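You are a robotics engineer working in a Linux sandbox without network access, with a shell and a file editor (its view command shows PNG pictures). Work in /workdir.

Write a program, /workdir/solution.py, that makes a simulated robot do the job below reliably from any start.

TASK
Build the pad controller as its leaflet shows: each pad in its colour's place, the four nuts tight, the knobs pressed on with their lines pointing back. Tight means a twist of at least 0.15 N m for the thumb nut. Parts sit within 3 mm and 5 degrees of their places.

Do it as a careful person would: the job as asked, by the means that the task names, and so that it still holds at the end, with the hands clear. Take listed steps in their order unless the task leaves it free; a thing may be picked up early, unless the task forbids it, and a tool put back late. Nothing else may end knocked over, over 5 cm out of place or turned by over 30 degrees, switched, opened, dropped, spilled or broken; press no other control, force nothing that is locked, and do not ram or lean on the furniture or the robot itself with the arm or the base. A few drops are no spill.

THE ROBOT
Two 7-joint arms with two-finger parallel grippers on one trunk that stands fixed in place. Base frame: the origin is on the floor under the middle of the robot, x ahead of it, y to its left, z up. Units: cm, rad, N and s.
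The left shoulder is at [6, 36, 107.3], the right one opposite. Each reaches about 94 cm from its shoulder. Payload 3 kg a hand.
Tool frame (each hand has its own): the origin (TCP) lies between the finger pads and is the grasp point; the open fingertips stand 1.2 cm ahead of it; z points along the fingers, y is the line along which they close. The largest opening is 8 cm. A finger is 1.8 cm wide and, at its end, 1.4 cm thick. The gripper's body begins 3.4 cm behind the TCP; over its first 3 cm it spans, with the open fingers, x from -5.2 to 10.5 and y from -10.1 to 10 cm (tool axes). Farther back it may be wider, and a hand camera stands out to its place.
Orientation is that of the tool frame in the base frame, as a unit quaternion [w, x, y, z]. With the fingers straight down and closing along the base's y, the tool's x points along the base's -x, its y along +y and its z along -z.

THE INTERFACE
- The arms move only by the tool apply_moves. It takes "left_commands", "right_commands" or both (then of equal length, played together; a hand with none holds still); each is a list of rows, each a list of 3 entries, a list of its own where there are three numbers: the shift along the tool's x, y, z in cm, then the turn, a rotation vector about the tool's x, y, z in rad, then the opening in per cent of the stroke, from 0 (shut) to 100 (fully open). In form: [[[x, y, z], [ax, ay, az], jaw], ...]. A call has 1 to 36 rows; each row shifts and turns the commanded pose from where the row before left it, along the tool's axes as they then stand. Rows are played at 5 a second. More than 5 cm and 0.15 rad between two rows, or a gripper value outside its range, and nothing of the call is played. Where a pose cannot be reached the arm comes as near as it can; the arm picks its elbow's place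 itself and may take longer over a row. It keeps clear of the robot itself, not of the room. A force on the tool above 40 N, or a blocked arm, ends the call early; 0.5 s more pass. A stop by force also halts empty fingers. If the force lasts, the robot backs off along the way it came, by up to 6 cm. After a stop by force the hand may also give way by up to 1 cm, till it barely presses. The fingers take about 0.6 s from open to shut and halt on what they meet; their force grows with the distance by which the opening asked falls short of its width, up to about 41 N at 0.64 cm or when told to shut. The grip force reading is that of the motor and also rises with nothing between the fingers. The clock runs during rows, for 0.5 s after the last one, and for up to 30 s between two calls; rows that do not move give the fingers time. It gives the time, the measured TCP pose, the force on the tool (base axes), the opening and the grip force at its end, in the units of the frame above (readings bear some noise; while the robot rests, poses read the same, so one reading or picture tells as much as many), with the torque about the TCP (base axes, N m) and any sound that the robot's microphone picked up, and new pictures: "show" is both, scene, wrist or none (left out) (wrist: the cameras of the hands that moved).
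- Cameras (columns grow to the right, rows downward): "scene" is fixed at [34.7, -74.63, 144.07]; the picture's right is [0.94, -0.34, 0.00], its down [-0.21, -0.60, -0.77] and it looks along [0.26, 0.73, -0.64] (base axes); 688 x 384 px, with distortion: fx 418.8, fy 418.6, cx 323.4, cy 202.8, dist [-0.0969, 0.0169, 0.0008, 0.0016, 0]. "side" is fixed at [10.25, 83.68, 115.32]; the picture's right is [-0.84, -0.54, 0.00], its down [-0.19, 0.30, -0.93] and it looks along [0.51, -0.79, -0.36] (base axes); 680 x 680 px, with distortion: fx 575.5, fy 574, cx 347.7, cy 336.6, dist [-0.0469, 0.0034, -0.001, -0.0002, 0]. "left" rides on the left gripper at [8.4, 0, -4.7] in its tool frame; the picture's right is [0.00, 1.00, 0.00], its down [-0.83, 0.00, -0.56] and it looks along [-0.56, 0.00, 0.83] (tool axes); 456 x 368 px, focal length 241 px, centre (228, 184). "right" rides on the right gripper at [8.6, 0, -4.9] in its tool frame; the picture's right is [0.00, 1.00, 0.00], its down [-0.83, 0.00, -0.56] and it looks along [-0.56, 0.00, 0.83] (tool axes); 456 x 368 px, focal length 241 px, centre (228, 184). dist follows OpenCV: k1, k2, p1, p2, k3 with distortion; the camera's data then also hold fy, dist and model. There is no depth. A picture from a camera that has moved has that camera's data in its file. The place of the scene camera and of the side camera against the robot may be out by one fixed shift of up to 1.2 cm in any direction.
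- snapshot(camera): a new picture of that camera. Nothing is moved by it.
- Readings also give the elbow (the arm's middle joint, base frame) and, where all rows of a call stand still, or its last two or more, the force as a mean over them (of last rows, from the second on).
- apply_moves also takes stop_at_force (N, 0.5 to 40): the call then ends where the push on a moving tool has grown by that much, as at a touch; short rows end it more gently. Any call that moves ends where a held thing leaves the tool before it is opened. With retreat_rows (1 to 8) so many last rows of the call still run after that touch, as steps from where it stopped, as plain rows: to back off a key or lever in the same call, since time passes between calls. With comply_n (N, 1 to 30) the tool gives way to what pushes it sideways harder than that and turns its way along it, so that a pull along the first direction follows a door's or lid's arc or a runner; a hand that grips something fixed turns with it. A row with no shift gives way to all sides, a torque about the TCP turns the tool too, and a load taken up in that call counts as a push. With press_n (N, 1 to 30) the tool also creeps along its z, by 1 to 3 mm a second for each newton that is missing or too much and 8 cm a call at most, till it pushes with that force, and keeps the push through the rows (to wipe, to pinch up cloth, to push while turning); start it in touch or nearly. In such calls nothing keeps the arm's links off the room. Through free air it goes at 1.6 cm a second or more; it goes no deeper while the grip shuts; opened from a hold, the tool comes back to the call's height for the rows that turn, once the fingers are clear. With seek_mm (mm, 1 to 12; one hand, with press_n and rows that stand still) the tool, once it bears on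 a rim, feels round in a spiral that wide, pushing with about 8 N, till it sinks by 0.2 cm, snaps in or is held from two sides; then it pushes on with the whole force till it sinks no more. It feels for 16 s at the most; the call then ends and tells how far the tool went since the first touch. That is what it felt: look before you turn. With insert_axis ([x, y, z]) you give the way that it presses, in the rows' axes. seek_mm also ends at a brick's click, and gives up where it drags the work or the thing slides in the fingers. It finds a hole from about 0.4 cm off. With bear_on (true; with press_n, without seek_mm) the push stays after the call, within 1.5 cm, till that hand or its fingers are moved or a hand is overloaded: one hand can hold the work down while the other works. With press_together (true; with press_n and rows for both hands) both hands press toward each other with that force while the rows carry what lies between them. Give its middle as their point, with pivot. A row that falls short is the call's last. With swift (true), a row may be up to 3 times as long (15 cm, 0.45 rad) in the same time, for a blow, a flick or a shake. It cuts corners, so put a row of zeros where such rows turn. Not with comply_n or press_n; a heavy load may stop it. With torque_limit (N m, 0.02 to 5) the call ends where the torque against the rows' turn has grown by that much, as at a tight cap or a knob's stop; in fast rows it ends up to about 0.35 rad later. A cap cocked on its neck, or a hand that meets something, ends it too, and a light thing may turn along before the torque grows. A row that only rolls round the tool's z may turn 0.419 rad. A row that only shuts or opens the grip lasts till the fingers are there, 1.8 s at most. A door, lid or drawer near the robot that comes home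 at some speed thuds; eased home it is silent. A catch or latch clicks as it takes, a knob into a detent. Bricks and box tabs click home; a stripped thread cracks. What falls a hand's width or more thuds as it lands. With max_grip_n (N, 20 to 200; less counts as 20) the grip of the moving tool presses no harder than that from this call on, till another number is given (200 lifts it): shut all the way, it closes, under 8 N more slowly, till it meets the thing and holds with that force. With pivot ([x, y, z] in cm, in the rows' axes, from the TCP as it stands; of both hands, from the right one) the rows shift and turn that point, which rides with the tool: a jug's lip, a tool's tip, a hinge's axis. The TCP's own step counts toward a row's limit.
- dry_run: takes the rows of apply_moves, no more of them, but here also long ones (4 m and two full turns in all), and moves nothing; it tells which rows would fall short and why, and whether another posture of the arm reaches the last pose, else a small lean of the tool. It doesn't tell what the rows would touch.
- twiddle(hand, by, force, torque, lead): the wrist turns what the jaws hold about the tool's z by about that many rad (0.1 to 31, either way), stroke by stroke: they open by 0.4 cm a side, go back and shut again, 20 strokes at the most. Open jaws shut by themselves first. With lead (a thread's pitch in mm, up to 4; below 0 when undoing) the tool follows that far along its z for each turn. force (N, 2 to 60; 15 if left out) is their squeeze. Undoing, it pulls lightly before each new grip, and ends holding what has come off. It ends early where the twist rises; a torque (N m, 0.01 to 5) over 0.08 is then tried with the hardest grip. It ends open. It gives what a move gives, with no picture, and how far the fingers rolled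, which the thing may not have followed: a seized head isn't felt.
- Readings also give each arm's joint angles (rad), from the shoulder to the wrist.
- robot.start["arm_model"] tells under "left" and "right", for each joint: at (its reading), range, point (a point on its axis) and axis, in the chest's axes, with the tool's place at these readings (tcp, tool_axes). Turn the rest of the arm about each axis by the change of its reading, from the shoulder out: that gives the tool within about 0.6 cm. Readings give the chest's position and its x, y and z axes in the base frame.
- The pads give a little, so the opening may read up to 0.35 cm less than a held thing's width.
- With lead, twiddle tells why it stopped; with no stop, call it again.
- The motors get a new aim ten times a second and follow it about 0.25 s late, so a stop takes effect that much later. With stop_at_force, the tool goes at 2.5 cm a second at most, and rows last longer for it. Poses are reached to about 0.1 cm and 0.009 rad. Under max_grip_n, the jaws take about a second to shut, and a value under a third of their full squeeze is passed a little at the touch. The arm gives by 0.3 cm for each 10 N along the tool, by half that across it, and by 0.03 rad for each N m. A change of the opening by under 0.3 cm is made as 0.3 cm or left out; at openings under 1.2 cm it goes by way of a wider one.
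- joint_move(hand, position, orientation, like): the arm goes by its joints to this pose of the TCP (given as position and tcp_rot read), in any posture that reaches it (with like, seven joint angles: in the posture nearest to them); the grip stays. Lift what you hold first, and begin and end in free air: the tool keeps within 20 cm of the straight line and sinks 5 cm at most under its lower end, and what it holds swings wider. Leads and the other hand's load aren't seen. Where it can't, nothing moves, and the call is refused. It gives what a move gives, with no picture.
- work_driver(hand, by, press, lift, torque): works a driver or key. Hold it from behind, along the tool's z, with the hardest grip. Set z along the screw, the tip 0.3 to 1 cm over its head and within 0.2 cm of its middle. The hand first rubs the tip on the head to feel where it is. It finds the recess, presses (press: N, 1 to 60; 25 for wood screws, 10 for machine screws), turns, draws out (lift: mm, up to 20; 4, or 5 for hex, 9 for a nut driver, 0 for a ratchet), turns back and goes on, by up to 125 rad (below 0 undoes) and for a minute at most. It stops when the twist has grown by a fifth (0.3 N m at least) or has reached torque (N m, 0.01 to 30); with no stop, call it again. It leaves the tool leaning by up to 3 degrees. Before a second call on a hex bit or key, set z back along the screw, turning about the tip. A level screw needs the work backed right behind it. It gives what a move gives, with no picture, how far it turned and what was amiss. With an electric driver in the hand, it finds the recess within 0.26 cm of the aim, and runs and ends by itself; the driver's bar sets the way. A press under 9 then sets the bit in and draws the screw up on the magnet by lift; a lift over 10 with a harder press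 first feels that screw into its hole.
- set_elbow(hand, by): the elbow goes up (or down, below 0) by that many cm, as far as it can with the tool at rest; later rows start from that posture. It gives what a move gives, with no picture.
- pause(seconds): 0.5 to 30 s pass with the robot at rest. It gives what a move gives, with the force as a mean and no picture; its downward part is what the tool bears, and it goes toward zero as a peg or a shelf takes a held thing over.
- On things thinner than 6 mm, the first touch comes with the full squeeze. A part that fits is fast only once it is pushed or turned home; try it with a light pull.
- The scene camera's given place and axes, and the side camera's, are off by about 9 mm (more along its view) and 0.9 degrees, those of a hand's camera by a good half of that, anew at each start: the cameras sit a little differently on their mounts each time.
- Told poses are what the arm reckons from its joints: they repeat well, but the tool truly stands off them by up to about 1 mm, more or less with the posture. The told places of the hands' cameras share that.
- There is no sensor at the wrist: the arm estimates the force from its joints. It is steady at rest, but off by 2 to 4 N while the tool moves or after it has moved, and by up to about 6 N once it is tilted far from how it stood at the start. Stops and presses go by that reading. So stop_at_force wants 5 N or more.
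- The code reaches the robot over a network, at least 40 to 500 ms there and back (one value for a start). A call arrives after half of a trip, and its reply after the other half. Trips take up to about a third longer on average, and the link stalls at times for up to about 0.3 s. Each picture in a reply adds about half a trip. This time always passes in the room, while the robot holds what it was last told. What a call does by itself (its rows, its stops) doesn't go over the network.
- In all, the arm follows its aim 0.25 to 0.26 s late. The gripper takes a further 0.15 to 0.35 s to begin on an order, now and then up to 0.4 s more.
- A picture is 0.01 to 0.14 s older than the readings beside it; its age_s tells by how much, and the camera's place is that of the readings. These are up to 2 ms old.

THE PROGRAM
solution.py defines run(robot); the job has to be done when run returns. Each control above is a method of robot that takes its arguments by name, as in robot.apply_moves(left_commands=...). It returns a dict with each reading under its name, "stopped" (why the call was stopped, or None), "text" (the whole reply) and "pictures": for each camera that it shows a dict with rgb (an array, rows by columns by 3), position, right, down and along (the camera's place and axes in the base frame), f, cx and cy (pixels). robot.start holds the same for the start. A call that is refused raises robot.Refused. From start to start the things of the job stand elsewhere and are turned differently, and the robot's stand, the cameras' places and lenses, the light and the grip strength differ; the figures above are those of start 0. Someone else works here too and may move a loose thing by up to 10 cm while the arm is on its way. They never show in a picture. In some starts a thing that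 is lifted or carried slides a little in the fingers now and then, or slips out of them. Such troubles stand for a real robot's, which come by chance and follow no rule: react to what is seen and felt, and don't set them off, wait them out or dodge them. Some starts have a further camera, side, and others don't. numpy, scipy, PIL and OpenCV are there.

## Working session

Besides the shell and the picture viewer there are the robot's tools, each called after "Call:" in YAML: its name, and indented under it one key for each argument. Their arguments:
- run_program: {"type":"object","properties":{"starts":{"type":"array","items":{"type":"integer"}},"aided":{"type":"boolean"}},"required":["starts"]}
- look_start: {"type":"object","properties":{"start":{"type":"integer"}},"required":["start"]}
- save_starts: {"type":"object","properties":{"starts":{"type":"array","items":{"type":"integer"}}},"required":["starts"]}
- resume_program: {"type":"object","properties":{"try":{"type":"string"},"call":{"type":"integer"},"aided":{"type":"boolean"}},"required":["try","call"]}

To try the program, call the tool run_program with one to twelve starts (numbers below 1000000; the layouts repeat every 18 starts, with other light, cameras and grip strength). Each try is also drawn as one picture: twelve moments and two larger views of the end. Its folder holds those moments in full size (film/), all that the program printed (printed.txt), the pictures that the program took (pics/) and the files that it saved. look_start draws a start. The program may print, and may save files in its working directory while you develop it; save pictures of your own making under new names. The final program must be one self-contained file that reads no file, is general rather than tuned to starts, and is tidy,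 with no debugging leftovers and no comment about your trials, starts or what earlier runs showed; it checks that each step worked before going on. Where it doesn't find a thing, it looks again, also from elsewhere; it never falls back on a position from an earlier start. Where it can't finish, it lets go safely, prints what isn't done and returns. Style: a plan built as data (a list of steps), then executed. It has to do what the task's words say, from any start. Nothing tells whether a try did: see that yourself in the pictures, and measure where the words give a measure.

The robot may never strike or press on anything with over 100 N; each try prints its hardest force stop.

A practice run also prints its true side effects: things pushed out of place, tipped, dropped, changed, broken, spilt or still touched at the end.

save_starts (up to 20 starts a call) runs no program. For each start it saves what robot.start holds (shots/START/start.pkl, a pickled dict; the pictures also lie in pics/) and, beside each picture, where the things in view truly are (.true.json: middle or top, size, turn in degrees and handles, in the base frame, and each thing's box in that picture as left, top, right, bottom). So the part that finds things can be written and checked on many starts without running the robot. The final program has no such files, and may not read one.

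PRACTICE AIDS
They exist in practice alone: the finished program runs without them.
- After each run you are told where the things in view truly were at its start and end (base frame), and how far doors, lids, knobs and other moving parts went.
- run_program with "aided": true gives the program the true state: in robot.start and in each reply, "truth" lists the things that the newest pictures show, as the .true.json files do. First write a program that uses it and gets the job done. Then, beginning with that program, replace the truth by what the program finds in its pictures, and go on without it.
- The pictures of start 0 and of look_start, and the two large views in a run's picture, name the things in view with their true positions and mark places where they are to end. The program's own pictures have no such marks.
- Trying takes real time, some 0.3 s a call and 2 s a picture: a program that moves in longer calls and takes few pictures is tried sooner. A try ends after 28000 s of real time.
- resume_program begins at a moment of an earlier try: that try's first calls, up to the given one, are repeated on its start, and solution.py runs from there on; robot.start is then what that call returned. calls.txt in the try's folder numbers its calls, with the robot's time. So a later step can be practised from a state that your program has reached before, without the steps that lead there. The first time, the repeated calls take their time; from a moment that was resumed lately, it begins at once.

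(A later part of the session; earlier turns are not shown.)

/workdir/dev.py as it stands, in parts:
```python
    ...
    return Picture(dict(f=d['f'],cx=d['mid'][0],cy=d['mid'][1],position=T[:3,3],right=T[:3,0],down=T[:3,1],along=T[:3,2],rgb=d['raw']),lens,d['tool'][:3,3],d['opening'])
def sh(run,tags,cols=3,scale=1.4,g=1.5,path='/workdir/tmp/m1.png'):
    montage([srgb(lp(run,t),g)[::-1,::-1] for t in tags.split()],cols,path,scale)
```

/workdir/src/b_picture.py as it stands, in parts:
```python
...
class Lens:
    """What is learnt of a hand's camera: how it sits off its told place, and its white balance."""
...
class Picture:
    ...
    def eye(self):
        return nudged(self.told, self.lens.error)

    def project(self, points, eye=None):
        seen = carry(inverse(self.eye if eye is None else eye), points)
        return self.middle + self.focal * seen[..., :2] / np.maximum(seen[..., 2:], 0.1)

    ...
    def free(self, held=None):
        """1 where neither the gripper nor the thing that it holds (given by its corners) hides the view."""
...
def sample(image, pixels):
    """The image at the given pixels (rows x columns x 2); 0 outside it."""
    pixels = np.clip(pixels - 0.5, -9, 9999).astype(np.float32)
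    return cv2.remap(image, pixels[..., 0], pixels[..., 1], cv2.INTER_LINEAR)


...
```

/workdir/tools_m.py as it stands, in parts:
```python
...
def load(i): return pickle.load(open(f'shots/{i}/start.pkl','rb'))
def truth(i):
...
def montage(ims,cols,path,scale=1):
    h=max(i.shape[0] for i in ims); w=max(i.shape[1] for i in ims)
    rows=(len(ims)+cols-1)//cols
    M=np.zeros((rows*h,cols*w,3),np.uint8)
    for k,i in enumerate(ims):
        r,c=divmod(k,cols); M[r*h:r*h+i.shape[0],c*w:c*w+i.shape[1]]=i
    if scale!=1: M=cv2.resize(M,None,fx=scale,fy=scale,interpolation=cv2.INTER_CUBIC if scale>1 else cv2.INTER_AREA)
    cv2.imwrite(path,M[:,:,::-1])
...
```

Call:
run_program:
  starts: [18,19,20,21,22,23,24,25,26]
  aided: true

```text
start 18: the program ran to its end; ended at 69 s after 36 calls; force stops 0; side effects: none; picture: runs/019_start18/film.png
truly, at the start (base frame, cm): pad circuit board middle [68.9, 32.8, 77.3], turned 7.0 degrees; face plate middle [67.0, -17.6, 76.1], turned 176.0 degrees; yellow drum pad middle [61.4, 3.8, 74.7], turned -79.0 degrees; purple drum pad middle [57.6, 12.1, 74.7], turned 33.0 degrees; purple drum pad middle [48.4, -8.2, 74.7], turned -61.0 degrees; blue drum pad middle [50.4, 7.8, 74.7], turned 64.0 degrees; red drum pad middle [51.0, 20.0, 74.7], turned -24.0 degrees; yellow drum pad middle [55.3, 1.3, 74.7], turned 98.0 degrees; red drum pad middle [58.7, -4.8, 74.7], turned -67.0 degrees; blue drum pad middle [57.4, 19.2, 74.7], turned 117.0 degrees; thumb nut middle [59.3, -33.3, 74.7], turned -135.0 degrees; thumb nut middle [65.3, -38.4, 74.7], turned 54.0 degrees; thumb nut middle [53.2, -37.6, 74.7], turned 56.0 degrees; thumb nut middle [71.3, -30.8, 74.7], turned 43.0 degrees; black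 knob middle [55.3, 44.5, 74.9], turned -83.0 degrees; black knob middle [68.8, 46.0, 74.9], turned -67.0 degrees
truly, at the end (base frame, cm): pad circuit board middle [68.9, 32.8, 77.3], turned 7.0 degrees; face plate middle [67.0, -17.6, 76.1], turned 176.0 degrees; yellow drum pad middle [61.4, 3.8, 74.7], turned -79.0 degrees; purple drum pad middle [57.6, 12.1, 74.7], turned 33.0 degrees; purple drum pad middle [48.4, -8.2, 74.7], turned -61.0 degrees; blue drum pad middle [50.4, 7.8, 74.7], turned 64.0 degrees; red drum pad middle [51.0, 20.0, 74.7], turned -24.0 degrees; yellow drum pad middle [55.3, 1.3, 74.7], turned 98.0 degrees; red drum pad middle [58.7, -4.8, 74.7], turned -67.0 degrees; blue drum pad middle [57.4, 19.2, 74.7], turned 117.0 degrees; thumb nut middle [59.3, -33.3, 74.7], turned -135.0 degrees; thumb nut middle [65.3, -38.4, 74.7], turned 54.0 degrees; thumb nut middle [53.2, -37.6, 74.7], turned 56.0 degrees; thumb nut middle [71.3, -30.8, 74.7], turned 43.0 degrees; black knob middle [55.3, 44.5, 74.9], turned -83.0 degrees; black knob middle [68.8, 46.0, 74.9], turned -67.0 degrees

start 19: the program ran to its end; ended at 70 s after 36 calls; force stops 0; side effects: none; picture: runs/019_start19/film.png
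truly, at the start (base frame, cm): pad circuit board middle [67.0, 18.3, 77.3], turned 4.0 degrees; face plate middle [64.0, -30.0, 76.1], turned -179.0 degrees; yellow drum pad middle [57.1, -10.6, 74.7], turned -99.0 degrees; purple drum pad middle [45.9, 17.8, 74.7], turned 109.0 degrees; purple drum pad middle [46.5, -14.5, 74.7], turned -59.0 degrees; blue drum pad middle [55.0, 5.0, 74.7], turned 43.0 degrees; red drum pad middle [43.6, -27.4, 74.7], turned 107.0 degrees; yellow drum pad middle [57.3, -4.6, 74.7], turned -98.0 degrees; red drum pad middle [53.2, -16.9, 74.7], turned -80.0 degrees; blue drum pad middle [45.4, -0.6, 74.7], turned -125.0 degrees; thumb nut middle [48.9, -41.5, 74.7], turned 145.0 degrees; thumb nut middle [48.2, -36.7, 74.7], turned -108.0 degrees; thumb nut middle [55.6, -41.3, 74.7], turned -66.0 degrees; thumb nut middle [81.2, -31.8, 74.7], turned -96.0 degrees; black knob middle [48.6, 27.8, 74.9], turned -33.0 degrees; black knob middle [53.4, 33.0, 74.9], turned -138.0 degrees
truly, at the end (base frame, cm): pad circuit board middle [67.0, 18.3, 77.3], turned 4.0 degrees; face plate middle [64.0, -30.0, 76.1], turned -179.0 degrees; yellow drum pad middle [57.1, -10.6, 74.7], turned -99.0 degrees; purple drum pad middle [45.9, 17.8, 74.7], turned 109.0 degrees; purple drum pad middle [46.5, -14.5, 74.7], turned -59.0 degrees; blue drum pad middle [55.0, 5.0, 74.7], turned 43.0 degrees; red drum pad middle [43.6, -27.4, 74.7], turned 107.0 degrees; yellow drum pad middle [57.3, -4.6, 74.7], turned -98.0 degrees; red drum pad middle [53.2, -16.9, 74.7], turned -80.0 degrees; blue drum pad middle [45.4, -0.6, 74.7], turned -125.0 degrees; thumb nut middle [48.9, -41.5, 74.7], turned 145.0 degrees; thumb nut middle [48.2, -36.7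, 74.7], turned -108.0 degrees; thumb nut middle [55.6, -41.3, 74.7], turned -66.0 degrees; thumb nut middle [81.2, -31.8, 74.7], turned -96.0 degrees; black knob middle [48.6, 27.8, 74.9], turned -33.0 degrees; black knob middle [53.4, 33.0, 74.9], turned -138.0 degrees

start 20: the program ran to its end; ended at 87 s after 36 calls; force stops 0; side effects: none; picture: runs/019_start20/film.png
truly, at the start (base frame, cm): pad circuit board middle [58.5, 13.7, 77.3], turned 5.0 degrees; face plate middle [58.9, -39.1, 76.1], turned -179.0 degrees; yellow drum pad middle [45.8, -10.5, 74.7], turned -94.0 degrees; purple drum pad middle [40.8, 16.3, 74.7], turned -153.0 degrees; purple drum pad middle [50.4, -22.8, 74.7], turned -6.0 degrees; blue drum pad middle [48.6, -28.4, 74.7], turned -88.0 degrees; red drum pad middle [37.4, -14.7, 74.7], turned -81.0 degrees; yellow drum pad middle [42.0, -0.5, 74.7], turned -35.0 degrees; red drum pad middle [50.1, -3.4, 74.7], turned -66.0 degrees; blue drum pad middle [52.1, -12.6, 74.7], turned 131.0 degrees; thumb nut middle [47.8, -49.8, 74.7], turned -157.0 degrees; thumb nut middle [41.0, -23.9, 74.7], turned 24.0 degrees; thumb nut middle [42.0, -56.1, 74.7], turned -174.0 degrees; thumb nut middle [76.3, -54.7, 74.7], turned 68.0 degrees; black knob middle [44.3, 26.2, 74.9], turned -70.0 degrees; black knob middle [49.6, 27.7, 74.9], turned -108.0 degrees
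truly, at the end (base frame, cm): pad circuit board middle [58.5, 13.7, 77.3], turned 5.0 degrees; face plate middle [58.9, -39.1, 76.1], turned -179.0 degrees; yellow drum pad middle [45.8, -10.5, 74.7], turned -94.0 degrees; purple drum pad middle [40.8, 16.3, 74.7], turned -153.0 degrees; purple drum pad middle [50.4, -22.8, 74.7], turned -6.0 degrees; blue drum pad middle [48.6, -28.4, 74.7], turned -88.0 degrees; red drum pad middle [37.4, -14.7, 74.7], turned -81.0 degrees; yellow drum pad middle [42.0, -0.5, 74.7], turned -35.0 degrees; red drum pad middle [50.1, -3.4, 74.7], turned -66.0 degrees; blue drum pad middle [52.1, -12.6, 74.7], turned 131.0 degrees; thumb nut middle [47.8, -49.8, 74.7], turned -157.0 degrees; thumb nut middle [41.0, -23.9, 74.7], turned 24.0 degrees; thumb nut middle [42.0, -56.1, 74.7], turned -174.0 degrees; thumb nut middle [76.3, -54.7, 74.7], turned 68.0 degrees; black knob middle [44.3, 26.2, 74.9], turned -70.0 degrees; black knob middle [49.6, 27.7, 74.9], turned -108.0 degrees

start 21: the program ran to its end; ended at 67 s after 36 calls; force stops 0; side effects: none; picture: runs/019_start21/film.png
truly, at the start (base frame, cm): pad circuit board middle [61.2, 21.0, 77.3], turned -2.0 degrees; face plate middle [64.1, -26.6, 76.1], turned -180.0 degrees; yellow drum pad middle [50.9, -7.9, 74.7], turned -106.0 degrees; purple drum pad middle [50.6, 9.3, 74.7], turned -130.0 degrees; purple drum pad middle [39.8, -16.3, 74.7], turned -81.0 degrees; blue drum pad middle [46.2, 3.0, 74.7], turned 166.0 degrees; red drum pad middle [39.8, 25.1, 74.7], turned 119.0 degrees; yellow drum pad middle [42.8, 31.6, 74.7], turned 12.0 degrees; red drum pad middle [46.5, -14.4, 74.7], turned 119.0 degrees; blue drum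 pad middle [43.8, 9.4, 74.7], turned 163.0 degrees; thumb nut middle [43.0, -24.8, 74.7], turned -95.0 degrees; thumb nut middle [76.7, -42.9, 74.7], turned 12.0 degrees; thumb nut middle [45.2, -20.2, 74.7], turned 147.0 degrees; thumb nut middle [56.2, -48.2, 74.7], turned 17.0 degrees; black knob middle [43.4, 37.9, 74.9], turned -45.0 degrees; black knob middle [56.5, 36.2, 74.9], turned -151.0 degrees
truly, at the end (base frame, cm): pad circuit board middle [61.2, 21.0, 77.3], turned -2.0 degrees; face plate middle [64.1, -26.6, 76.1], turned -180.0 degrees; yellow drum pad middle [50.9, -7.9, 74.7], turned -106.0 degrees; purple drum pad middle [50.6, 9.3, 74.7], turned -130.0 degrees; purple drum pad middle [39.8, -16.3, 74.7], turned -81.0 degrees; blue drum pad middle [46.2, 3.0, 74.7], turned 166.0 degrees; red drum pad middle [39.8, 25.1, 74.7], turned 119.0 degrees; yellow drum pad middle [42.8, 31.6, 74.7], turned 12.0 degrees; red drum pad middle [46.5, -14.4, 74.7], turned 119.0 degrees; blue drum pad middle [43.8, 9.4, 74.7], turned 163.0 degrees; thumb nut middle [43.0, -24.8, 74.7], turned -95.0 degrees; thumb nut middle [76.7, -42.9, 74.7], turned 12.0 degrees; thumb nut middle [45.2, -20.2, 74.7], turned 147.0 degrees; thumb nut middle [56.2, -48.2, 74.7], turned 17.0 degrees; black knob middle [43.4, 37.9, 74.9], turned -45.0 degrees; black knob middle [56.5, 36.2, 74.9], turned -151.0 degrees

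start 22: the program ran to its end; ended at 76 s after 36 calls; force stops 0; side effects: none; picture: runs/019_start22/film.png
truly, at the start (base frame, cm): pad circuit board middle [72.5, 28.0, 77.3], turned 0.0 degrees; face plate middle [74.1, -27.2, 76.1], turned -176.0 degrees; yellow drum pad middle [65.9, 4.9, 74.7], turned 49.0 degrees; purple drum pad middle [54.9, 18.1, 74.7], turned -68.0 degrees; purple drum pad middle [56.7, -2.8, 74.7], turned -75.0 degrees; blue drum pad middle [55.2, 26.4, 74.7], turned -81.0 degrees; red drum pad middle [57.3, -33.7, 74.7], turned -77.0 degrees; yellow drum pad middle [56.9, -20.2, 74.7], turned -92.0 degrees; red drum pad middle [64.6, -3.3, 74.7], turned -65.0 degrees; blue drum pad middle [64.0, 13.6, 74.7], turned 66.0 degrees; thumb nut middle [64.6, -13.2, 74.7], turned -15.0 degrees; thumb nut middle [54.9, -24.8, 74.7], turned -82.0 degrees; thumb nut middle [66.8, -45.5, 74.7], turned 34.0 degrees; thumb nut middle [76.5, -41.5, 74.7], turned -62.0 degrees; black knob middle [56.4, 33.1, 74.9], turned 116.0 degrees; black knob middle [81.9, 43.8, 74.9], turned 26.0 degrees
truly, at the end (base frame, cm): pad circuit board middle [72.5, 28.0, 77.3], turned 0.0 degrees; face plate middle [74.1, -27.2, 76.1], turned -176.0 degrees; yellow drum pad middle [65.9, 4.9, 74.7], turned 49.0 degrees; purple drum pad middle [54.9, 18.1, 74.7], turned -68.0 degrees; purple drum pad middle [56.7, -2.8, 74.7], turned -75.0 degrees; blue drum pad middle [55.2, 26.4, 74.7], turned -81.0 degrees; red drum pad middle [57.3, -33.7, 74.7], turned -77.0 degrees; yellow drum pad middle [56.9, -20.2, 74.7], turned -92.0 degrees; red drum pad middle [64.6, -3.3, 74.7], turned -65.0 degrees; blue drum pad middle [64.0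, 13.6, 74.7], turned 66.0 degrees; thumb nut middle [64.6, -13.2, 74.7], turned -15.0 degrees; thumb nut middle [54.9, -24.8, 74.7], turned -82.0 degrees; thumb nut middle [66.8, -45.5, 74.7], turned 34.0 degrees; thumb nut middle [76.5, -41.5, 74.7], turned -62.0 degrees; black knob middle [56.4, 33.1, 74.9], turned 116.0 degrees; black knob middle [81.9, 43.8, 74.9], turned 26.0 degrees

start 23: the program ran to its end; ended at 72 s after 36 calls; force stops 0; side effects: none; picture: runs/019_start23/film.png
truly, at the start (base frame, cm): pad circuit board middle [73.8, 32.6, 77.3], turned -5.0 degrees; face plate middle [75.1, -19.1, 76.1], turned -178.0 degrees; yellow drum pad middle [58.5, 12.8, 74.7], turned -177.0 degrees; purple drum pad middle [62.3, 3.8, 74.7], turned 12.0 degrees; purple drum pad middle [57.4, -15.2, 74.7], turned 20.0 degrees; blue drum pad middle [65.7, 15.1, 74.7], turned -106.0 degrees; red drum pad middle [54.4, 1.7, 74.7], turned -179.0 degrees; yellow drum pad middle [55.1, 35.0, 74.7], turned -65.0 degrees; red drum pad middle [62.9, -3.3, 74.7], turned -110.0 degrees; blue drum pad middle [53.2, 16.2, 74.7], turned 87.0 degrees; thumb nut middle [63.8, -30.3, 74.7], turned -93.0 degrees; thumb nut middle [55.6, -28.8, 74.7], turned 70.0 degrees; thumb nut middle [73.2, -32.5, 74.7], turned -137.0 degrees; thumb nut middle [86.7, -31.0, 74.7], turned 46.0 degrees; black knob middle [57.8, 46.4, 74.9], turned -15.0 degrees; black knob middle [74.7, 46.7, 74.9], turned 94.0 degrees
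truly, at the end (base frame, cm): pad circuit board middle [73.8, 32.6, 77.3], turned -5.0 degrees; face plate middle [75.1, -19.1, 76.1], turned -178.0 degrees; yellow drum pad middle [58.5, 12.8, 74.7], turned -177.0 degrees; purple drum pad middle [62.3, 3.8, 74.7], turned 12.0 degrees; purple drum pad middle [57.4, -15.2, 74.7], turned 20.0 degrees; blue drum pad middle [65.7, 15.1, 74.7], turned -106.0 degrees; red drum pad middle [54.4, 1.7, 74.7], turned -179.0 degrees; yellow drum pad middle [55.1, 35.0, 74.7], turned -65.0 degrees; red drum pad middle [62.9, -3.3, 74.7], turned -110.0 degrees; blue drum pad middle [53.2, 16.2, 74.7], turned 87.0 degrees; thumb nut middle [63.8, -30.3, 74.7], turned -93.0 degrees; thumb nut middle [55.6, -28.8, 74.7], turned 70.0 degrees; thumb nut middle [73.2, -32.5, 74.7], turned -137.0 degrees; thumb nut middle [86.7, -31.0, 74.7], turned 46.0 degrees; black knob middle [57.8, 46.4, 74.9], turned -15.0 degrees; black knob middle [74.7, 46.7, 74.9], turned 94.0 degrees

start 24: the program ran to its end; ended at 79 s after 36 calls; force stops 0; side effects: none; picture: runs/019_start24/film.png
truly, at the start (base frame, cm): pad circuit board middle [76.1, 26.0, 77.3], turned -2.0 degrees; face plate middle [74.6, -21.0, 76.1], turned -176.0 degrees; yellow drum pad middle [64.2, -3.6, 74.7], turned -86.0 degrees; purple drum pad middle [58.7, 34.9, 74.7], turned -85.0 degrees; purple drum pad middle [62.3, -35.6, 74.7], turned -102.0 degrees; blue drum pad middle [59.0, 8.7, 74.7], turned 0.0 degrees; red drum pad middle [55.5, 22.3, 74.7], turned -180.0 degrees; yellow drum pad middle [53.3, 8.3, 74.7], turned -63.0 degrees; red drum pad middle [54.0, -19.0, 74.7], turned 72.0 degrees; blue drum pad middle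 [67.0, 6.2, 74.7], turned 10.0 degrees; thumb nut middle [55.9, -0.6, 74.7], turned -3.0 degrees; thumb nut middle [57.0, -12.4, 74.7], turned -78.0 degrees; thumb nut middle [70.6, -34.7, 74.7], turned 46.0 degrees; thumb nut middle [82.7, -34.6, 74.7], turned 71.0 degrees; black knob middle [55.0, 28.0, 74.9], turned 63.0 degrees; black knob middle [64.5, 38.5, 74.9], turned -132.0 degrees
truly, at the end (base frame, cm): pad circuit board middle [76.1, 26.0, 77.3], turned -2.0 degrees; face plate middle [74.6, -21.0, 76.1], turned -176.0 degrees; yellow drum pad middle [64.2, -3.6, 74.7], turned -86.0 degrees; purple drum pad middle [58.7, 34.9, 74.7], turned -85.0 degrees; purple drum pad middle [62.3, -35.6, 74.7], turned -102.0 degrees; blue drum pad middle [59.0, 8.7, 74.7], turned 0.0 degrees; red drum pad middle [55.5, 22.3, 74.7], turned -180.0 degrees; yellow drum pad middle [53.3, 8.3, 74.7], turned -63.0 degrees; red drum pad middle [54.0, -19.0, 74.7], turned 72.0 degrees; blue drum pad middle [67.0, 6.2, 74.7], turned 10.0 degrees; thumb nut middle [55.9, -0.6, 74.7], turned -3.0 degrees; thumb nut middle [57.0, -12.4, 74.7], turned -78.0 degrees; thumb nut middle [70.6, -34.7, 74.7], turned 46.0 degrees; thumb nut middle [82.7, -34.6, 74.7], turned 71.0 degrees; black knob middle [55.0, 28.0, 74.9], turned 63.0 degrees; black knob middle [64.5, 38.5, 74.9], turned -132.0 degrees

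start 25: the program ran to its end; ended at 82 s after 36 calls; force stops 0; side effects: none; picture: runs/019_start25/film.png
truly, at the start (base frame, cm): pad circuit board middle [74.7, 27.6, 77.3], turned -1.0 degrees; face plate middle [75.9, -23.6, 76.1], turned 178.0 degrees; yellow drum pad middle [53.2, -12.4, 74.7], turned 95.0 degrees; purple drum pad middle [53.7, 21.5, 74.7], turned 86.0 degrees; purple drum pad middle [65.7, -7.8, 74.7], turned -87.0 degrees; blue drum pad middle [66.4, 5.8, 74.7], turned 83.0 degrees; red drum pad middle [58.6, 3.9, 74.7], turned -53.0 degrees; yellow drum pad middle [56.3, 32.8, 74.7], turned 137.0 degrees; red drum pad middle [55.7, 12.7, 74.7], turned 155.0 degrees; blue drum pad middle [62.7, 16.0, 74.7], turned -68.0 degrees; thumb nut middle [57.0, -29.1, 74.7], turned 59.0 degrees; thumb nut middle [57.9, -17.4, 74.7], turned -75.0 degrees; thumb nut middle [77.8, -41.5, 74.7], turned -115.0 degrees; thumb nut middle [68.6, -35.7, 74.7], turned -148.0 degrees; black knob middle [64.8, 39.9, 74.9], turned -33.0 degrees; black knob middle [82.1, 41.2, 74.9], turned -155.0 degrees
truly, at the end (base frame, cm): pad circuit board middle [74.7, 27.6, 77.3], turned -1.0 degrees; face plate middle [75.9, -23.6, 76.1], turned 178.0 degrees; yellow drum pad middle [53.2, -12.4, 74.7], turned 95.0 degrees; purple drum pad middle [53.7, 21.5, 74.7], turned 86.0 degrees; purple drum pad middle [65.7, -7.8, 74.7], turned -87.0 degrees; blue drum pad middle [66.4, 5.8, 74.7], turned 83.0 degrees; red drum pad middle [58.6, 3.9, 74.7], turned -53.0 degrees; yellow drum pad middle [56.3, 32.8, 74.7], turned 137.0 degrees; red drum pad middle [55.7, 12.7, 74.7], turned 155.0 degrees; blue drum pad middle [62.7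, 16.0, 74.7], turned -68.0 degrees; thumb nut middle [57.0, -29.1, 74.7], turned 59.0 degrees; thumb nut middle [57.9, -17.4, 74.7], turned -75.0 degrees; thumb nut middle [77.8, -41.5, 74.7], turned -115.0 degrees; thumb nut middle [68.6, -35.7, 74.7], turned -148.0 degrees; black knob middle [64.8, 39.9, 74.9], turned -33.0 degrees; black knob middle [82.1, 41.2, 74.9], turned -155.0 degrees

start 26: the program ran to its end; ended at 68 s after 36 calls; force stops 0; side effects: none; picture: runs/019_start26/film.png
truly, at the start (base frame, cm): pad circuit board middle [68.3, 17.0, 77.3], turned 0.0 degrees; face plate middle [67.2, -29.5, 76.1], turned -180.0 degrees; yellow drum pad middle [60.7, -14.5, 74.7], turned -69.0 degrees; purple drum pad middle [55.5, 2.2, 74.7], turned 4.0 degrees; purple drum pad middle [50.0, -19.2, 74.7], turned -80.0 degrees; blue drum pad middle [61.3, -0.3, 74.7], turned -68.0 degrees; red drum pad middle [60.5, -7.0, 74.7], turned 78.0 degrees; yellow drum pad middle [54.3, -6.7, 74.7], turned -91.0 degrees; red drum pad middle [48.6, -33.5, 74.7], turned -130.0 degrees; blue drum pad middle [52.0, 20.7, 74.7], turned -43.0 degrees; thumb nut middle [60.8, -51.8, 74.7], turned -133.0 degrees; thumb nut middle [52.1, -40.2, 74.7], turned -90.0 degrees; thumb nut middle [61.9, -43.4, 74.7], turned 138.0 degrees; thumb nut middle [77.9, -41.0, 74.7], turned -96.0 degrees; black knob middle [53.0, 28.2, 74.9], turned -65.0 degrees; black knob middle [80.9, 27.5, 74.9], turned 52.0 degrees
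truly, at the end (base frame, cm): pad circuit board middle [68.3, 17.0, 77.3], turned 0.0 degrees; face plate middle [67.2, -29.5, 76.1], turned -180.0 degrees; yellow drum pad middle [60.7, -14.5, 74.7], turned -69.0 degrees; purple drum pad middle [55.5, 2.2, 74.7], turned 4.0 degrees; purple drum pad middle [50.0, -19.2, 74.7], turned -80.0 degrees; blue drum pad middle [61.3, -0.3, 74.7], turned -68.0 degrees; red drum pad middle [60.5, -7.0, 74.7], turned 78.0 degrees; yellow drum pad middle [54.3, -6.7, 74.7], turned -91.0 degrees; red drum pad middle [48.6, -33.5, 74.7], turned -130.0 degrees; blue drum pad middle [52.0, 20.7, 74.7], turned -43.0 degrees; thumb nut middle [60.8, -51.8, 74.7], turned -133.0 degrees; thumb nut middle [52.1, -40.2, 74.7], turned -90.0 degrees; thumb nut middle [61.9, -43.4, 74.7], turned 138.0 degrees; thumb nut middle [77.9, -41.0, 74.7], turned -96.0 degrees; black knob middle [53.0, 28.2, 74.9], turned -65.0 degrees; black knob middle [80.9, 27.5, 74.9], turned 52.0 degrees
```

Call:
run_program:
  starts: [27,28,29,30,31,32,33,34,35]
  aided: true

```text
start 27: the program ran to its end; ended at 77 s after 36 calls; force stops 0; side effects: none; picture: runs/020_start27/film.png
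truly, at the start (base frame, cm): pad circuit board middle [67.5, 17.8, 77.3], turned 9.0 degrees; face plate middle [66.9, -36.0, 76.1], turned -179.0 degrees; yellow drum pad middle [56.0, -11.7, 74.7], turned -71.0 degrees; purple drum pad middle [59.5, -1.6, 74.7], turned -115.0 degrees; purple drum pad middle [58.2, -18.4, 74.7], turned -131.0 degrees; blue drum pad middle [51.6, -1.3, 74.7], turned -174.0 degrees; red drum pad middle [51.9, -19.5, 74.7], turned 74.0 degrees; yellow drum pad middle [49.1, 9.0, 74.7], turned 95.0 degrees; red drum pad middle [48.8, -12.2, 74.7], turned 149.0 degrees; blue drum pad middle [49.8, 19.4, 74.7], turned 167.0 degrees; thumb nut middle [49.5, -46.0, 74.7], turned -13.0 degrees; thumb nut middle [61.6, -12.2, 74.7], turned 127.0 degrees; thumb nut middle [56.7, -48.8, 74.7], turned 14.0 degrees; thumb nut middle [74.8, -51.4, 74.7], turned -13.0 degrees; black knob middle [57.9, 32.8, 74.9], turned -84.0 degrees; black knob middle [62.2, 33.4, 74.9], turned -148.0 degrees
truly, at the end (base frame, cm): pad circuit board middle [67.5, 17.8, 77.3], turned 9.0 degrees; face plate middle [66.9, -36.0, 76.1], turned -179.0 degrees; yellow drum pad middle [56.0, -11.7, 74.7], turned -71.0 degrees; purple drum pad middle [59.5, -1.6, 74.7], turned -115.0 degrees; purple drum pad middle [58.2, -18.4, 74.7], turned -131.0 degrees; blue drum pad middle [51.6, -1.3, 74.7], turned -174.0 degrees; red drum pad middle [51.9, -19.5, 74.7], turned 74.0 degrees; yellow drum pad middle [49.1, 9.0, 74.7], turned 95.0 degrees; red drum pad middle [48.8, -12.2, 74.7], turned 149.0 degrees; blue drum pad middle [49.8, 19.4, 74.7], turned 167.0 degrees; thumb nut middle [49.5, -46.0, 74.7], turned -13.0 degrees; thumb nut middle [61.6, -12.2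, 74.7], turned 127.0 degrees; thumb nut middle [56.7, -48.8, 74.7], turned 14.0 degrees; thumb nut middle [74.8, -51.4, 74.7], turned -13.0 degrees; black knob middle [57.9, 32.8, 74.9], turned -84.0 degrees; black knob middle [62.2, 33.4, 74.9], turned -148.0 degrees

start 28: the program ran to its end; ended at 68 s after 36 calls; force stops 0; side effects: none; picture: runs/020_start28/film.png
truly, at the start (base frame, cm): pad circuit board middle [64.5, 27.1, 77.3], turned -2.0 degrees; face plate middle [66.6, -24.1, 76.1], turned 174.0 degrees; yellow drum pad middle [53.4, 7.6, 74.7], turned 119.0 degrees; purple drum pad middle [47.7, 17.5, 74.7], turned 151.0 degrees; purple drum pad middle [47.2, -10.4, 74.7], turned -94.0 degrees; blue drum pad middle [54.9, 1.8, 74.7], turned -94.0 degrees; red drum pad middle [45.7, -3.2, 74.7], turned 92.0 degrees; yellow drum pad middle [44.8, -19.0, 74.7], turned -122.0 degrees; red drum pad middle [56.1, -45.7, 74.7], turned -28.0 degrees; blue drum pad middle [46.6, 32.5, 74.7], turned -144.0 degrees; thumb nut middle [49.7, -47.6, 74.7], turned 13.0 degrees; thumb nut middle [46.4, -33.8, 74.7], turned 121.0 degrees; thumb nut middle [84.6, -26.5, 74.7], turned -3.0 degrees; thumb nut middle [77.1, -45.8, 74.7], turned -66.0 degrees; black knob middle [47.3, 41.5, 74.9], turned -148.0 degrees; black knob middle [65.9, 41.5, 74.9], turned -83.0 degrees
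truly, at the end (base frame, cm): pad circuit board middle [64.5, 27.1, 77.3], turned -2.0 degrees; face plate middle [66.6, -24.1, 76.1], turned 174.0 degrees; yellow drum pad middle [53.4, 7.6, 74.7], turned 119.0 degrees; purple drum pad middle [47.7, 17.5, 74.7], turned 151.0 degrees; purple drum pad middle [47.2, -10.4, 74.7], turned -94.0 degrees; blue drum pad middle [54.9, 1.8, 74.7], turned -94.0 degrees; red drum pad middle [45.7, -3.2, 74.7], turned 92.0 degrees; yellow drum pad middle [44.8, -19.0, 74.7], turned -122.0 degrees; red drum pad middle [56.1, -45.7, 74.7], turned -28.0 degrees; blue drum pad middle [46.6, 32.5, 74.7], turned -144.0 degrees; thumb nut middle [49.7, -47.6, 74.7], turned 13.0 degrees; thumb nut middle [46.4, -33.8, 74.7], turned 121.0 degrees; thumb nut middle [84.6, -26.5, 74.7], turned -3.0 degrees; thumb nut middle [77.1, -45.8, 74.7], turned -66.0 degrees; black knob middle [47.3, 41.5, 74.9], turned -148.0 degrees; black knob middle [65.9, 41.5, 74.9], turned -83.0 degrees

start 29: the program ran to its end; ended at 78 s after 36 calls; force stops 0; side effects: none; picture: runs/020_start29/film.png
truly, at the start (base frame, cm): pad circuit board middle [68.9, 17.3, 77.3], turned 3.0 degrees; face plate middle [67.6, -32.6, 76.1], turned -179.0 degrees; yellow drum pad middle [53.2, -46.6, 74.7], turned 117.0 degrees; purple drum pad middle [51.0, 5.2, 74.7], turned 108.0 degrees; purple drum pad middle [50.7, -21.5, 74.7], turned 175.0 degrees; blue drum pad middle [60.6, 3.0, 74.7], turned 133.0 degrees; red drum pad middle [57.6, -15.4, 74.7], turned -61.0 degrees; yellow drum pad middle [53.7, -2.5, 74.7], turned 10.0 degrees; red drum pad middle [59.5, -4.6, 74.7], turned 100.0 degrees; blue drum pad middle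 [51.7, 32.7, 74.7], turned -101.0 degrees; thumb nut middle [62.7, -20.0, 74.7], turned 64.0 degrees; thumb nut middle [65.6, -46.7, 74.7], turned -175.0 degrees; thumb nut middle [50.8, -34.1, 74.7], turned 122.0 degrees; thumb nut middle [87.9, -37.3, 74.7], turned 84.0 degrees; black knob middle [52.6, 26.5, 74.9], turned -45.0 degrees; black knob middle [61.7, 31.8, 74.9], turned -166.0 degrees
truly, at the end (base frame, cm): pad circuit board middle [68.9, 17.3, 77.3], turned 3.0 degrees; face plate middle [67.6, -32.6, 76.1], turned -179.0 degrees; yellow drum pad middle [53.2, -46.6, 74.7], turned 117.0 degrees; purple drum pad middle [51.0, 5.2, 74.7], turned 108.0 degrees; purple drum pad middle [50.7, -21.5, 74.7], turned 175.0 degrees; blue drum pad middle [60.6, 3.0, 74.7], turned 133.0 degrees; red drum pad middle [57.6, -15.4, 74.7], turned -61.0 degrees; yellow drum pad middle [53.7, -2.5, 74.7], turned 10.0 degrees; red drum pad middle [59.5, -4.6, 74.7], turned 100.0 degrees; blue drum pad middle [51.7, 32.7, 74.7], turned -101.0 degrees; thumb nut middle [62.7, -20.0, 74.7], turned 64.0 degrees; thumb nut middle [65.6, -46.7, 74.7], turned -175.0 degrees; thumb nut middle [50.8, -34.1, 74.7], turned 122.0 degrees; thumb nut middle [87.9, -37.3, 74.7], turned 84.0 degrees; black knob middle [52.6, 26.5, 74.9], turned -45.0 degrees; black knob middle [61.7, 31.8, 74.9], turned -166.0 degrees

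start 30: the program ran to its end; ended at 67 s after 36 calls; force stops 0; side effects: none; picture: runs/020_start30/film.png
truly, at the start (base frame, cm): pad circuit board middle [70.4, 29.5, 77.3], turned -1.0 degrees; face plate middle [67.5, -22.0, 76.1], turned 180.0 degrees; yellow drum pad middle [52.4, 23.9, 74.7], turned 123.0 degrees; purple drum pad middle [50.8, 37.6, 74.7], turned 111.0 degrees; purple drum pad middle [48.9, -9.6, 74.7], turned 54.0 degrees; blue drum pad middle [60.2, 4.3, 74.7], turned -118.0 degrees; red drum pad middle [60.8, -2.4, 74.7], turned -82.0 degrees; yellow drum pad middle [51.4, 15.0, 74.7], turned 32.0 degrees; red drum pad middle [49.6, -24.3, 74.7], turned -163.0 degrees; blue drum pad middle [59.0, 12.0, 74.7], turned -87.0 degrees; thumb nut middle [55.8, -10.3, 74.7], turned -64.0 degrees; thumb nut middle [91.1, -18.9, 74.7], turned 163.0 degrees; thumb nut middle [70.4, -34.5, 74.7], turned 98.0 degrees; thumb nut middle [78.3, -36.6, 74.7], turned 122.0 degrees; black knob middle [51.7, 29.2, 74.9], turned -83.0 degrees; black knob middle [61.6, 41.1, 74.9], turned -127.0 degrees
truly, at the end (base frame, cm): pad circuit board middle [70.4, 29.5, 77.3], turned -1.0 degrees; face plate middle [67.5, -22.0, 76.1], turned 180.0 degrees; yellow drum pad middle [52.4, 23.9, 74.7], turned 123.0 degrees; purple drum pad middle [50.8, 37.6, 74.7], turned 111.0 degrees; purple drum pad middle [48.9, -9.6, 74.7], turned 54.0 degrees; blue drum pad middle [60.2, 4.3, 74.7], turned -118.0 degrees; red drum pad middle [60.8, -2.4, 74.7], turned -82.0 degrees; yellow drum pad middle [51.4, 15.0, 74.7], turned 32.0 degrees; red drum pad middle [49.6, -24.3, 74.7], turned -163.0 degrees; blue drum pad middle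 [59.0, 12.0, 74.7], turned -87.0 degrees; thumb nut middle [55.8, -10.3, 74.7], turned -64.0 degrees; thumb nut middle [91.1, -18.9, 74.7], turned 163.0 degrees; thumb nut middle [70.4, -34.5, 74.7], turned 98.0 degrees; thumb nut middle [78.3, -36.6, 74.7], turned 122.0 degrees; black knob middle [51.7, 29.2, 74.9], turned -83.0 degrees; black knob middle [61.6, 41.1, 74.9], turned -127.0 degrees

start 31: the program ran to its end; ended at 70 s after 36 calls; force stops 0; side effects: none; picture: runs/020_start31/film.png
truly, at the start (base frame, cm): pad circuit board middle [58.1, 22.1, 77.3], turned -3.0 degrees; face plate middle [55.9, -27.9, 76.1], turned -179.0 degrees; yellow drum pad middle [41.4, 4.6, 74.7], turned 59.0 degrees; purple drum pad middle [39.8, 18.6, 74.7], turned 60.0 degrees; purple drum pad middle [38.2, -13.6, 74.7], turned 176.0 degrees; blue drum pad middle [51.1, 4.0, 74.7], turned -106.0 degrees; red drum pad middle [44.4, -10.7, 74.7], turned -112.0 degrees; yellow drum pad middle [51.2, -12.0, 74.7], turned -45.0 degrees; red drum pad middle [38.6, -20.4, 74.7], turned 54.0 degrees; blue drum pad middle [52.2, -3.2, 74.7], turned -69.0 degrees; thumb nut middle [56.1, -42.9, 74.7], turned 24.0 degrees; thumb nut middle [45.6, -49.1, 74.7], turned 104.0 degrees; thumb nut middle [58.2, -50.0, 74.7], turned -99.0 degrees; thumb nut middle [80.9, -19.5, 74.7], turned 167.0 degrees; black knob middle [41.6, 25.1, 74.9], turned 81.0 degrees; black knob middle [52.6, 35.9, 74.9], turned -128.0 degrees
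truly, at the end (base frame, cm): pad circuit board middle [58.1, 22.1, 77.3], turned -3.0 degrees; face plate middle [55.9, -27.9, 76.1], turned -179.0 degrees; yellow drum pad middle [41.4, 4.6, 74.7], turned 59.0 degrees; purple drum pad middle [39.8, 18.6, 74.7], turned 60.0 degrees; purple drum pad middle [38.2, -13.6, 74.7], turned 176.0 degrees; blue drum pad middle [51.1, 4.0, 74.7], turned -106.0 degrees; red drum pad middle [44.4, -10.7, 74.7], turned -112.0 degrees; yellow drum pad middle [51.2, -12.0, 74.7], turned -45.0 degrees; red drum pad middle [38.6, -20.4, 74.7], turned 54.0 degrees; blue drum pad middle [52.2, -3.2, 74.7], turned -69.0 degrees; thumb nut middle [56.1, -42.9, 74.7], turned 24.0 degrees; thumb nut middle [45.6, -49.1, 74.7], turned 104.0 degrees; thumb nut middle [58.2, -50.0, 74.7], turned -99.0 degrees; thumb nut middle [80.9, -19.5, 74.7], turned 167.0 degrees; black knob middle [41.6, 25.1, 74.9], turned 81.0 degrees; black knob middle [52.6, 35.9, 74.9], turned -128.0 degrees

start 32: the program ran to its end; ended at 70 s after 36 calls; force stops 0; side effects: none; picture: runs/020_start32/film.png
truly, at the start (base frame, cm): pad circuit board middle [62.5, 23.0, 77.3], turned 0.0 degrees; face plate middle [62.0, -27.0, 76.1], turned 176.0 degrees; yellow drum pad middle [47.0, 7.3, 74.7], turned 8.0 degrees; purple drum pad middle [45.1, 26.2, 74.7], turned -111.0 degrees; purple drum pad middle [51.5, -14.1, 74.7], turned 144.0 degrees; blue drum pad middle [47.3, -0.9, 74.7], turned 68.0 degrees; red drum pad middle [43.4, -12.6, 74.7], turned 140.0 degrees; yellow drum pad middle [56.9, -5.0, 74.7], turned -2.0 degrees; red drum pad middle [50.4, -7.6, 74.7], turned -16.0 degrees; blue drum pad middle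 [54.3, 6.4, 74.7], turned 48.0 degrees; thumb nut middle [54.4, -44.2, 74.7], turned 120.0 degrees; thumb nut middle [44.6, -29.3, 74.7], turned 168.0 degrees; thumb nut middle [60.7, -39.7, 74.7], turned -177.0 degrees; thumb nut middle [88.3, -21.7, 74.7], turned 134.0 degrees; black knob middle [51.7, 36.5, 74.9], turned 66.0 degrees; black knob middle [61.4, 36.2, 74.9], turned -134.0 degrees
truly, at the end (base frame, cm): pad circuit board middle [62.5, 23.0, 77.3], turned 0.0 degrees; face plate middle [62.0, -27.0, 76.1], turned 176.0 degrees; yellow drum pad middle [47.0, 7.3, 74.7], turned 8.0 degrees; purple drum pad middle [45.1, 26.2, 74.7], turned -111.0 degrees; purple drum pad middle [51.5, -14.1, 74.7], turned 144.0 degrees; blue drum pad middle [47.3, -0.9, 74.7], turned 68.0 degrees; red drum pad middle [43.4, -12.6, 74.7], turned 140.0 degrees; yellow drum pad middle [56.9, -5.0, 74.7], turned -2.0 degrees; red drum pad middle [50.4, -7.6, 74.7], turned -16.0 degrees; blue drum pad middle [54.3, 6.4, 74.7], turned 48.0 degrees; thumb nut middle [54.4, -44.2, 74.7], turned 120.0 degrees; thumb nut middle [44.6, -29.3, 74.7], turned 168.0 degrees; thumb nut middle [60.7, -39.7, 74.7], turned -177.0 degrees; thumb nut middle [88.3, -21.7, 74.7], turned 134.0 degrees; black knob middle [51.7, 36.5, 74.9], turned 66.0 degrees; black knob middle [61.4, 36.2, 74.9], turned -134.0 degrees

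start 33: the program ran to its end; ended at 67 s after 36 calls; force stops 0; side effects: none; picture: runs/020_start33/film.png
truly, at the start (base frame, cm): pad circuit board middle [73.3, 12.6, 77.3], turned -2.0 degrees; face plate middle [74.6, -35.1, 76.1], turned -177.0 degrees; yellow drum pad middle [60.0, -47.9, 74.7], turned 99.0 degrees; purple drum pad middle [56.3, 13.3, 74.7], turned -55.0 degrees; purple drum pad middle [61.7, -16.9, 74.7], turned -87.0 degrees; blue drum pad middle [64.2, -2.5, 74.7], turned 157.0 degrees; red drum pad middle [64.3, -10.3, 74.7], turned -112.0 degrees; yellow drum pad middle [53.8, 1.3, 74.7], turned -57.0 degrees; red drum pad middle [55.8, -12.5, 74.7], turned -5.0 degrees; blue drum pad middle [58.0, -26.3, 74.7], turned -50.0 degrees; thumb nut middle [58.9, -42.4, 74.7], turned 161.0 degrees; thumb nut middle [68.5, -46.2, 74.7], turned 64.0 degrees; thumb nut middle [73.8, -49.5, 74.7], turned 53.0 degrees; thumb nut middle [86.4, -49.2, 74.7], turned 158.0 degrees; black knob middle [55.2, 23.8, 74.9], turned -52.0 degrees; black knob middle [68.2, 25.6, 74.9], turned -128.0 degrees
truly, at the end (base frame, cm): pad circuit board middle [73.3, 12.6, 77.3], turned -2.0 degrees; face plate middle [74.6, -35.1, 76.1], turned -177.0 degrees; yellow drum pad middle [60.0, -47.9, 74.7], turned 99.0 degrees; purple drum pad middle [56.3, 13.3, 74.7], turned -55.0 degrees; purple drum pad middle [61.7, -16.9, 74.7], turned -87.0 degrees; blue drum pad middle [64.2, -2.5, 74.7], turned 157.0 degrees; red drum pad middle [64.3, -10.3, 74.7], turned -112.0 degrees; yellow drum pad middle [53.8, 1.3, 74.7], turned -57.0 degrees; red drum pad middle [55.8, -12.5, 74.7], turned -5.0 degrees; blue drum pad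 middle [58.0, -26.3, 74.7], turned -50.0 degrees; thumb nut middle [58.9, -42.4, 74.7], turned 161.0 degrees; thumb nut middle [68.5, -46.2, 74.7], turned 64.0 degrees; thumb nut middle [73.8, -49.5, 74.7], turned 53.0 degrees; thumb nut middle [86.4, -49.2, 74.7], turned 158.0 degrees; black knob middle [55.2, 23.8, 74.9], turned -52.0 degrees; black knob middle [68.2, 25.6, 74.9], turned -128.0 degrees

start 34: the program ran to its end; ended at 68 s after 36 calls; force stops 0; side effects: none; picture: runs/020_start34/film.png
truly, at the start (base frame, cm): pad circuit board middle [63.0, 28.0, 77.3], turned 0.0 degrees; face plate middle [64.9, -24.9, 76.1], turned -178.0 degrees; yellow drum pad middle [53.3, -3.2, 74.7], turned -18.0 degrees; purple drum pad middle [44.9, 13.9, 74.7], turned -133.0 degrees; purple drum pad middle [45.7, -13.5, 74.7], turned 9.0 degrees; blue drum pad middle [55.7, 4.2, 74.7], turned 23.0 degrees; red drum pad middle [44.4, -3.1, 74.7], turned -23.0 degrees; yellow drum pad middle [45.5, 24.5, 74.7], turned -129.0 degrees; red drum pad middle [52.3, -11.9, 74.7], turned 62.0 degrees; blue drum pad middle [55.1, 13.5, 74.7], turned -22.0 degrees; thumb nut middle [45.5, -28.9, 74.7], turned 0.0 degrees; thumb nut middle [48.8, -20.2, 74.7], turned 23.0 degrees; thumb nut middle [60.7, -38.6, 74.7], turned 16.0 degrees; thumb nut middle [70.9, -42.1, 74.7], turned 141.0 degrees; black knob middle [48.3, 39.4, 74.9], turned 41.0 degrees; black knob middle [60.6, 40.2, 74.9], turned -143.0 degrees
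truly, at the end (base frame, cm): pad circuit board middle [63.0, 28.0, 77.3], turned 0.0 degrees; face plate middle [64.9, -24.9, 76.1], turned -178.0 degrees; yellow drum pad middle [53.3, -3.2, 74.7], turned -18.0 degrees; purple drum pad middle [44.9, 13.9, 74.7], turned -133.0 degrees; purple drum pad middle [45.7, -13.5, 74.7], turned 9.0 degrees; blue drum pad middle [55.7, 4.2, 74.7], turned 23.0 degrees; red drum pad middle [44.4, -3.1, 74.7], turned -23.0 degrees; yellow drum pad middle [45.5, 24.5, 74.7], turned -129.0 degrees; red drum pad middle [52.3, -11.9, 74.7], turned 62.0 degrees; blue drum pad middle [55.1, 13.5, 74.7], turned -22.0 degrees; thumb nut middle [45.5, -28.9, 74.7], turned 0.0 degrees; thumb nut middle [48.8, -20.2, 74.7], turned 23.0 degrees; thumb nut middle [60.7, -38.6, 74.7], turned 16.0 degrees; thumb nut middle [70.9, -42.1, 74.7], turned 141.0 degrees; black knob middle [48.3, 39.4, 74.9], turned 41.0 degrees; black knob middle [60.6, 40.2, 74.9], turned -143.0 degrees

start 35: the program ran to its end; ended at 79 s after 36 calls; force stops 0; side effects: none; picture: runs/020_start35/film.png
truly, at the start (base frame, cm): pad circuit board middle [78.0, 17.4, 77.3], turned 2.0 degrees; face plate middle [80.1, -36.5, 76.1], turned 174.0 degrees; yellow drum pad middle [67.3, -6.7, 74.7], turned 23.0 degrees; purple drum pad middle [57.5, 11.5, 74.7], turned 61.0 degrees; purple drum pad middle [58.1, -23.7, 74.7], turned 171.0 degrees; blue drum pad middle [56.5, 1.8, 74.7], turned 17.0 degrees; red drum pad middle [56.6, -16.0, 74.7], turned -54.0 degrees; yellow drum pad middle [56.7, -3.6, 74.7], turned -97.0 degrees; red drum pad middle [66.6, -24.3, 74.7], turned 9.0 degrees; blue drum pad middle [62.4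, -0.6, 74.7], turned -161.0 degrees; thumb nut middle [62.1, -43.0, 74.7], turned 164.0 degrees; thumb nut middle [63.3, -15.3, 74.7], turned 33.0 degrees; thumb nut middle [65.3, -48.1, 74.7], turned -115.0 degrees; thumb nut middle [89.9, -14.0, 74.7], turned -141.0 degrees; black knob middle [55.6, 25.7, 74.9], turned -31.0 degrees; black knob middle [65.3, 30.2, 74.9], turned -152.0 degrees
truly, at the end (base frame, cm): pad circuit board middle [78.0, 17.4, 77.3], turned 2.0 degrees; face plate middle [80.1, -36.5, 76.1], turned 174.0 degrees; yellow drum pad middle [67.3, -6.7, 74.7], turned 23.0 degrees; purple drum pad middle [57.5, 11.5, 74.7], turned 61.0 degrees; purple drum pad middle [58.1, -23.7, 74.7], turned 171.0 degrees; blue drum pad middle [56.5, 1.8, 74.7], turned 17.0 degrees; red drum pad middle [56.6, -16.0, 74.7], turned -54.0 degrees; yellow drum pad middle [56.7, -3.6, 74.7], turned -97.0 degrees; red drum pad middle [66.6, -24.3, 74.7], turned 9.0 degrees; blue drum pad middle [62.4, -0.6, 74.7], turned -161.0 degrees; thumb nut middle [62.1, -43.0, 74.7], turned 164.0 degrees; thumb nut middle [63.3, -15.3, 74.7], turned 33.0 degrees; thumb nut middle [65.3, -48.1, 74.7], turned -115.0 degrees; thumb nut middle [89.9, -14.0, 74.7], turned -141.0 degrees; black knob middle [55.6, 25.7, 74.9], turned -31.0 degrees; black knob middle [65.3, 30.2, 74.9], turned -152.0 degrees
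```

```bash
cd /workdir; cat >> dev.py <<'E'
def lq(path,lens=None):
    d=pickle.load(open(path,'rb'));T=d['told'];lens=lens or Lens(d['error'].copy(),np.ones(3))
    return Picture(dict(f=d['f'],cx=d['mid'][0],cy=d['mid'][1],position=T[:3,3],right=T[:3,0],down=T[:3,1],along=T[:3,2],rgb=d['raw']),lens,d['tool'][:3,3],d['opening'])
def data(s):
    d=glob.glob(f'/workdir/runs/0[12][90]_start{s}')[0];P={}
    for h in 'lr':
        lens=Lens(np.zeros(6),np.ones(3))
        for k in 'sc':
            for i in range(4): P[f'{h}{k}{i}']=lq(f'{d}/{h}{k}{i}.pk',lens)
    return P,pickle.load(open(f'{d}/truth.pk','rb'))
def ortho(p,z,x=(30,105),y=(-72,60),s=6):
    X,Y=np.meshgrid(np.arange(x[1],x[0],-1/s),np.arange(y[1],y[0],-1/s),indexing='ij')
    W=np.stack([X,Y,0*X+z],-1);uv=p.project(W);d=W-p.eye[:3,3]
    return sample(p.light,uv),sample(p.free(),uv)*(-d[...,2]/np.linalg.norm(d,axis=-1))
def mosaic(pics,z=74,**k):
    O=[ortho(p,z,**k) for p in pics];I=np.stack([o[0] for o in O]);b=np.argmax([o[1] for o in O],0)
    return (np.clip(np.take_along_axis(I,b[None,...,None],0)[0]*1.5,0,1)**(1/2.2)*255).astype(np.uint8)
E
python - <<'E'
from dev import *
ims=[]
for s in (20,21,26,31,33,35):
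    P,T=data(s);I=mosaic([p for k,p in P.items() if k[1]=='s']);cv2.putText(I,str(s),(5,20),0,.7,(255,255,0),2);ims.append(I)
    print(s,len(T),[t['name'] for t in T if not any(k in t['name'] for k in ('pad','nut','plate'))])
montage(ims,2,'tmp/m1.png')
E
```

```text
20 16 ['black knob', 'black knob']
21 16 ['black knob', 'black knob']
26 16 ['black knob', 'black knob']
31 16 ['black knob', 'black knob']
33 16 ['black knob', 'black knob']
35 16 ['black knob', 'black knob']
```

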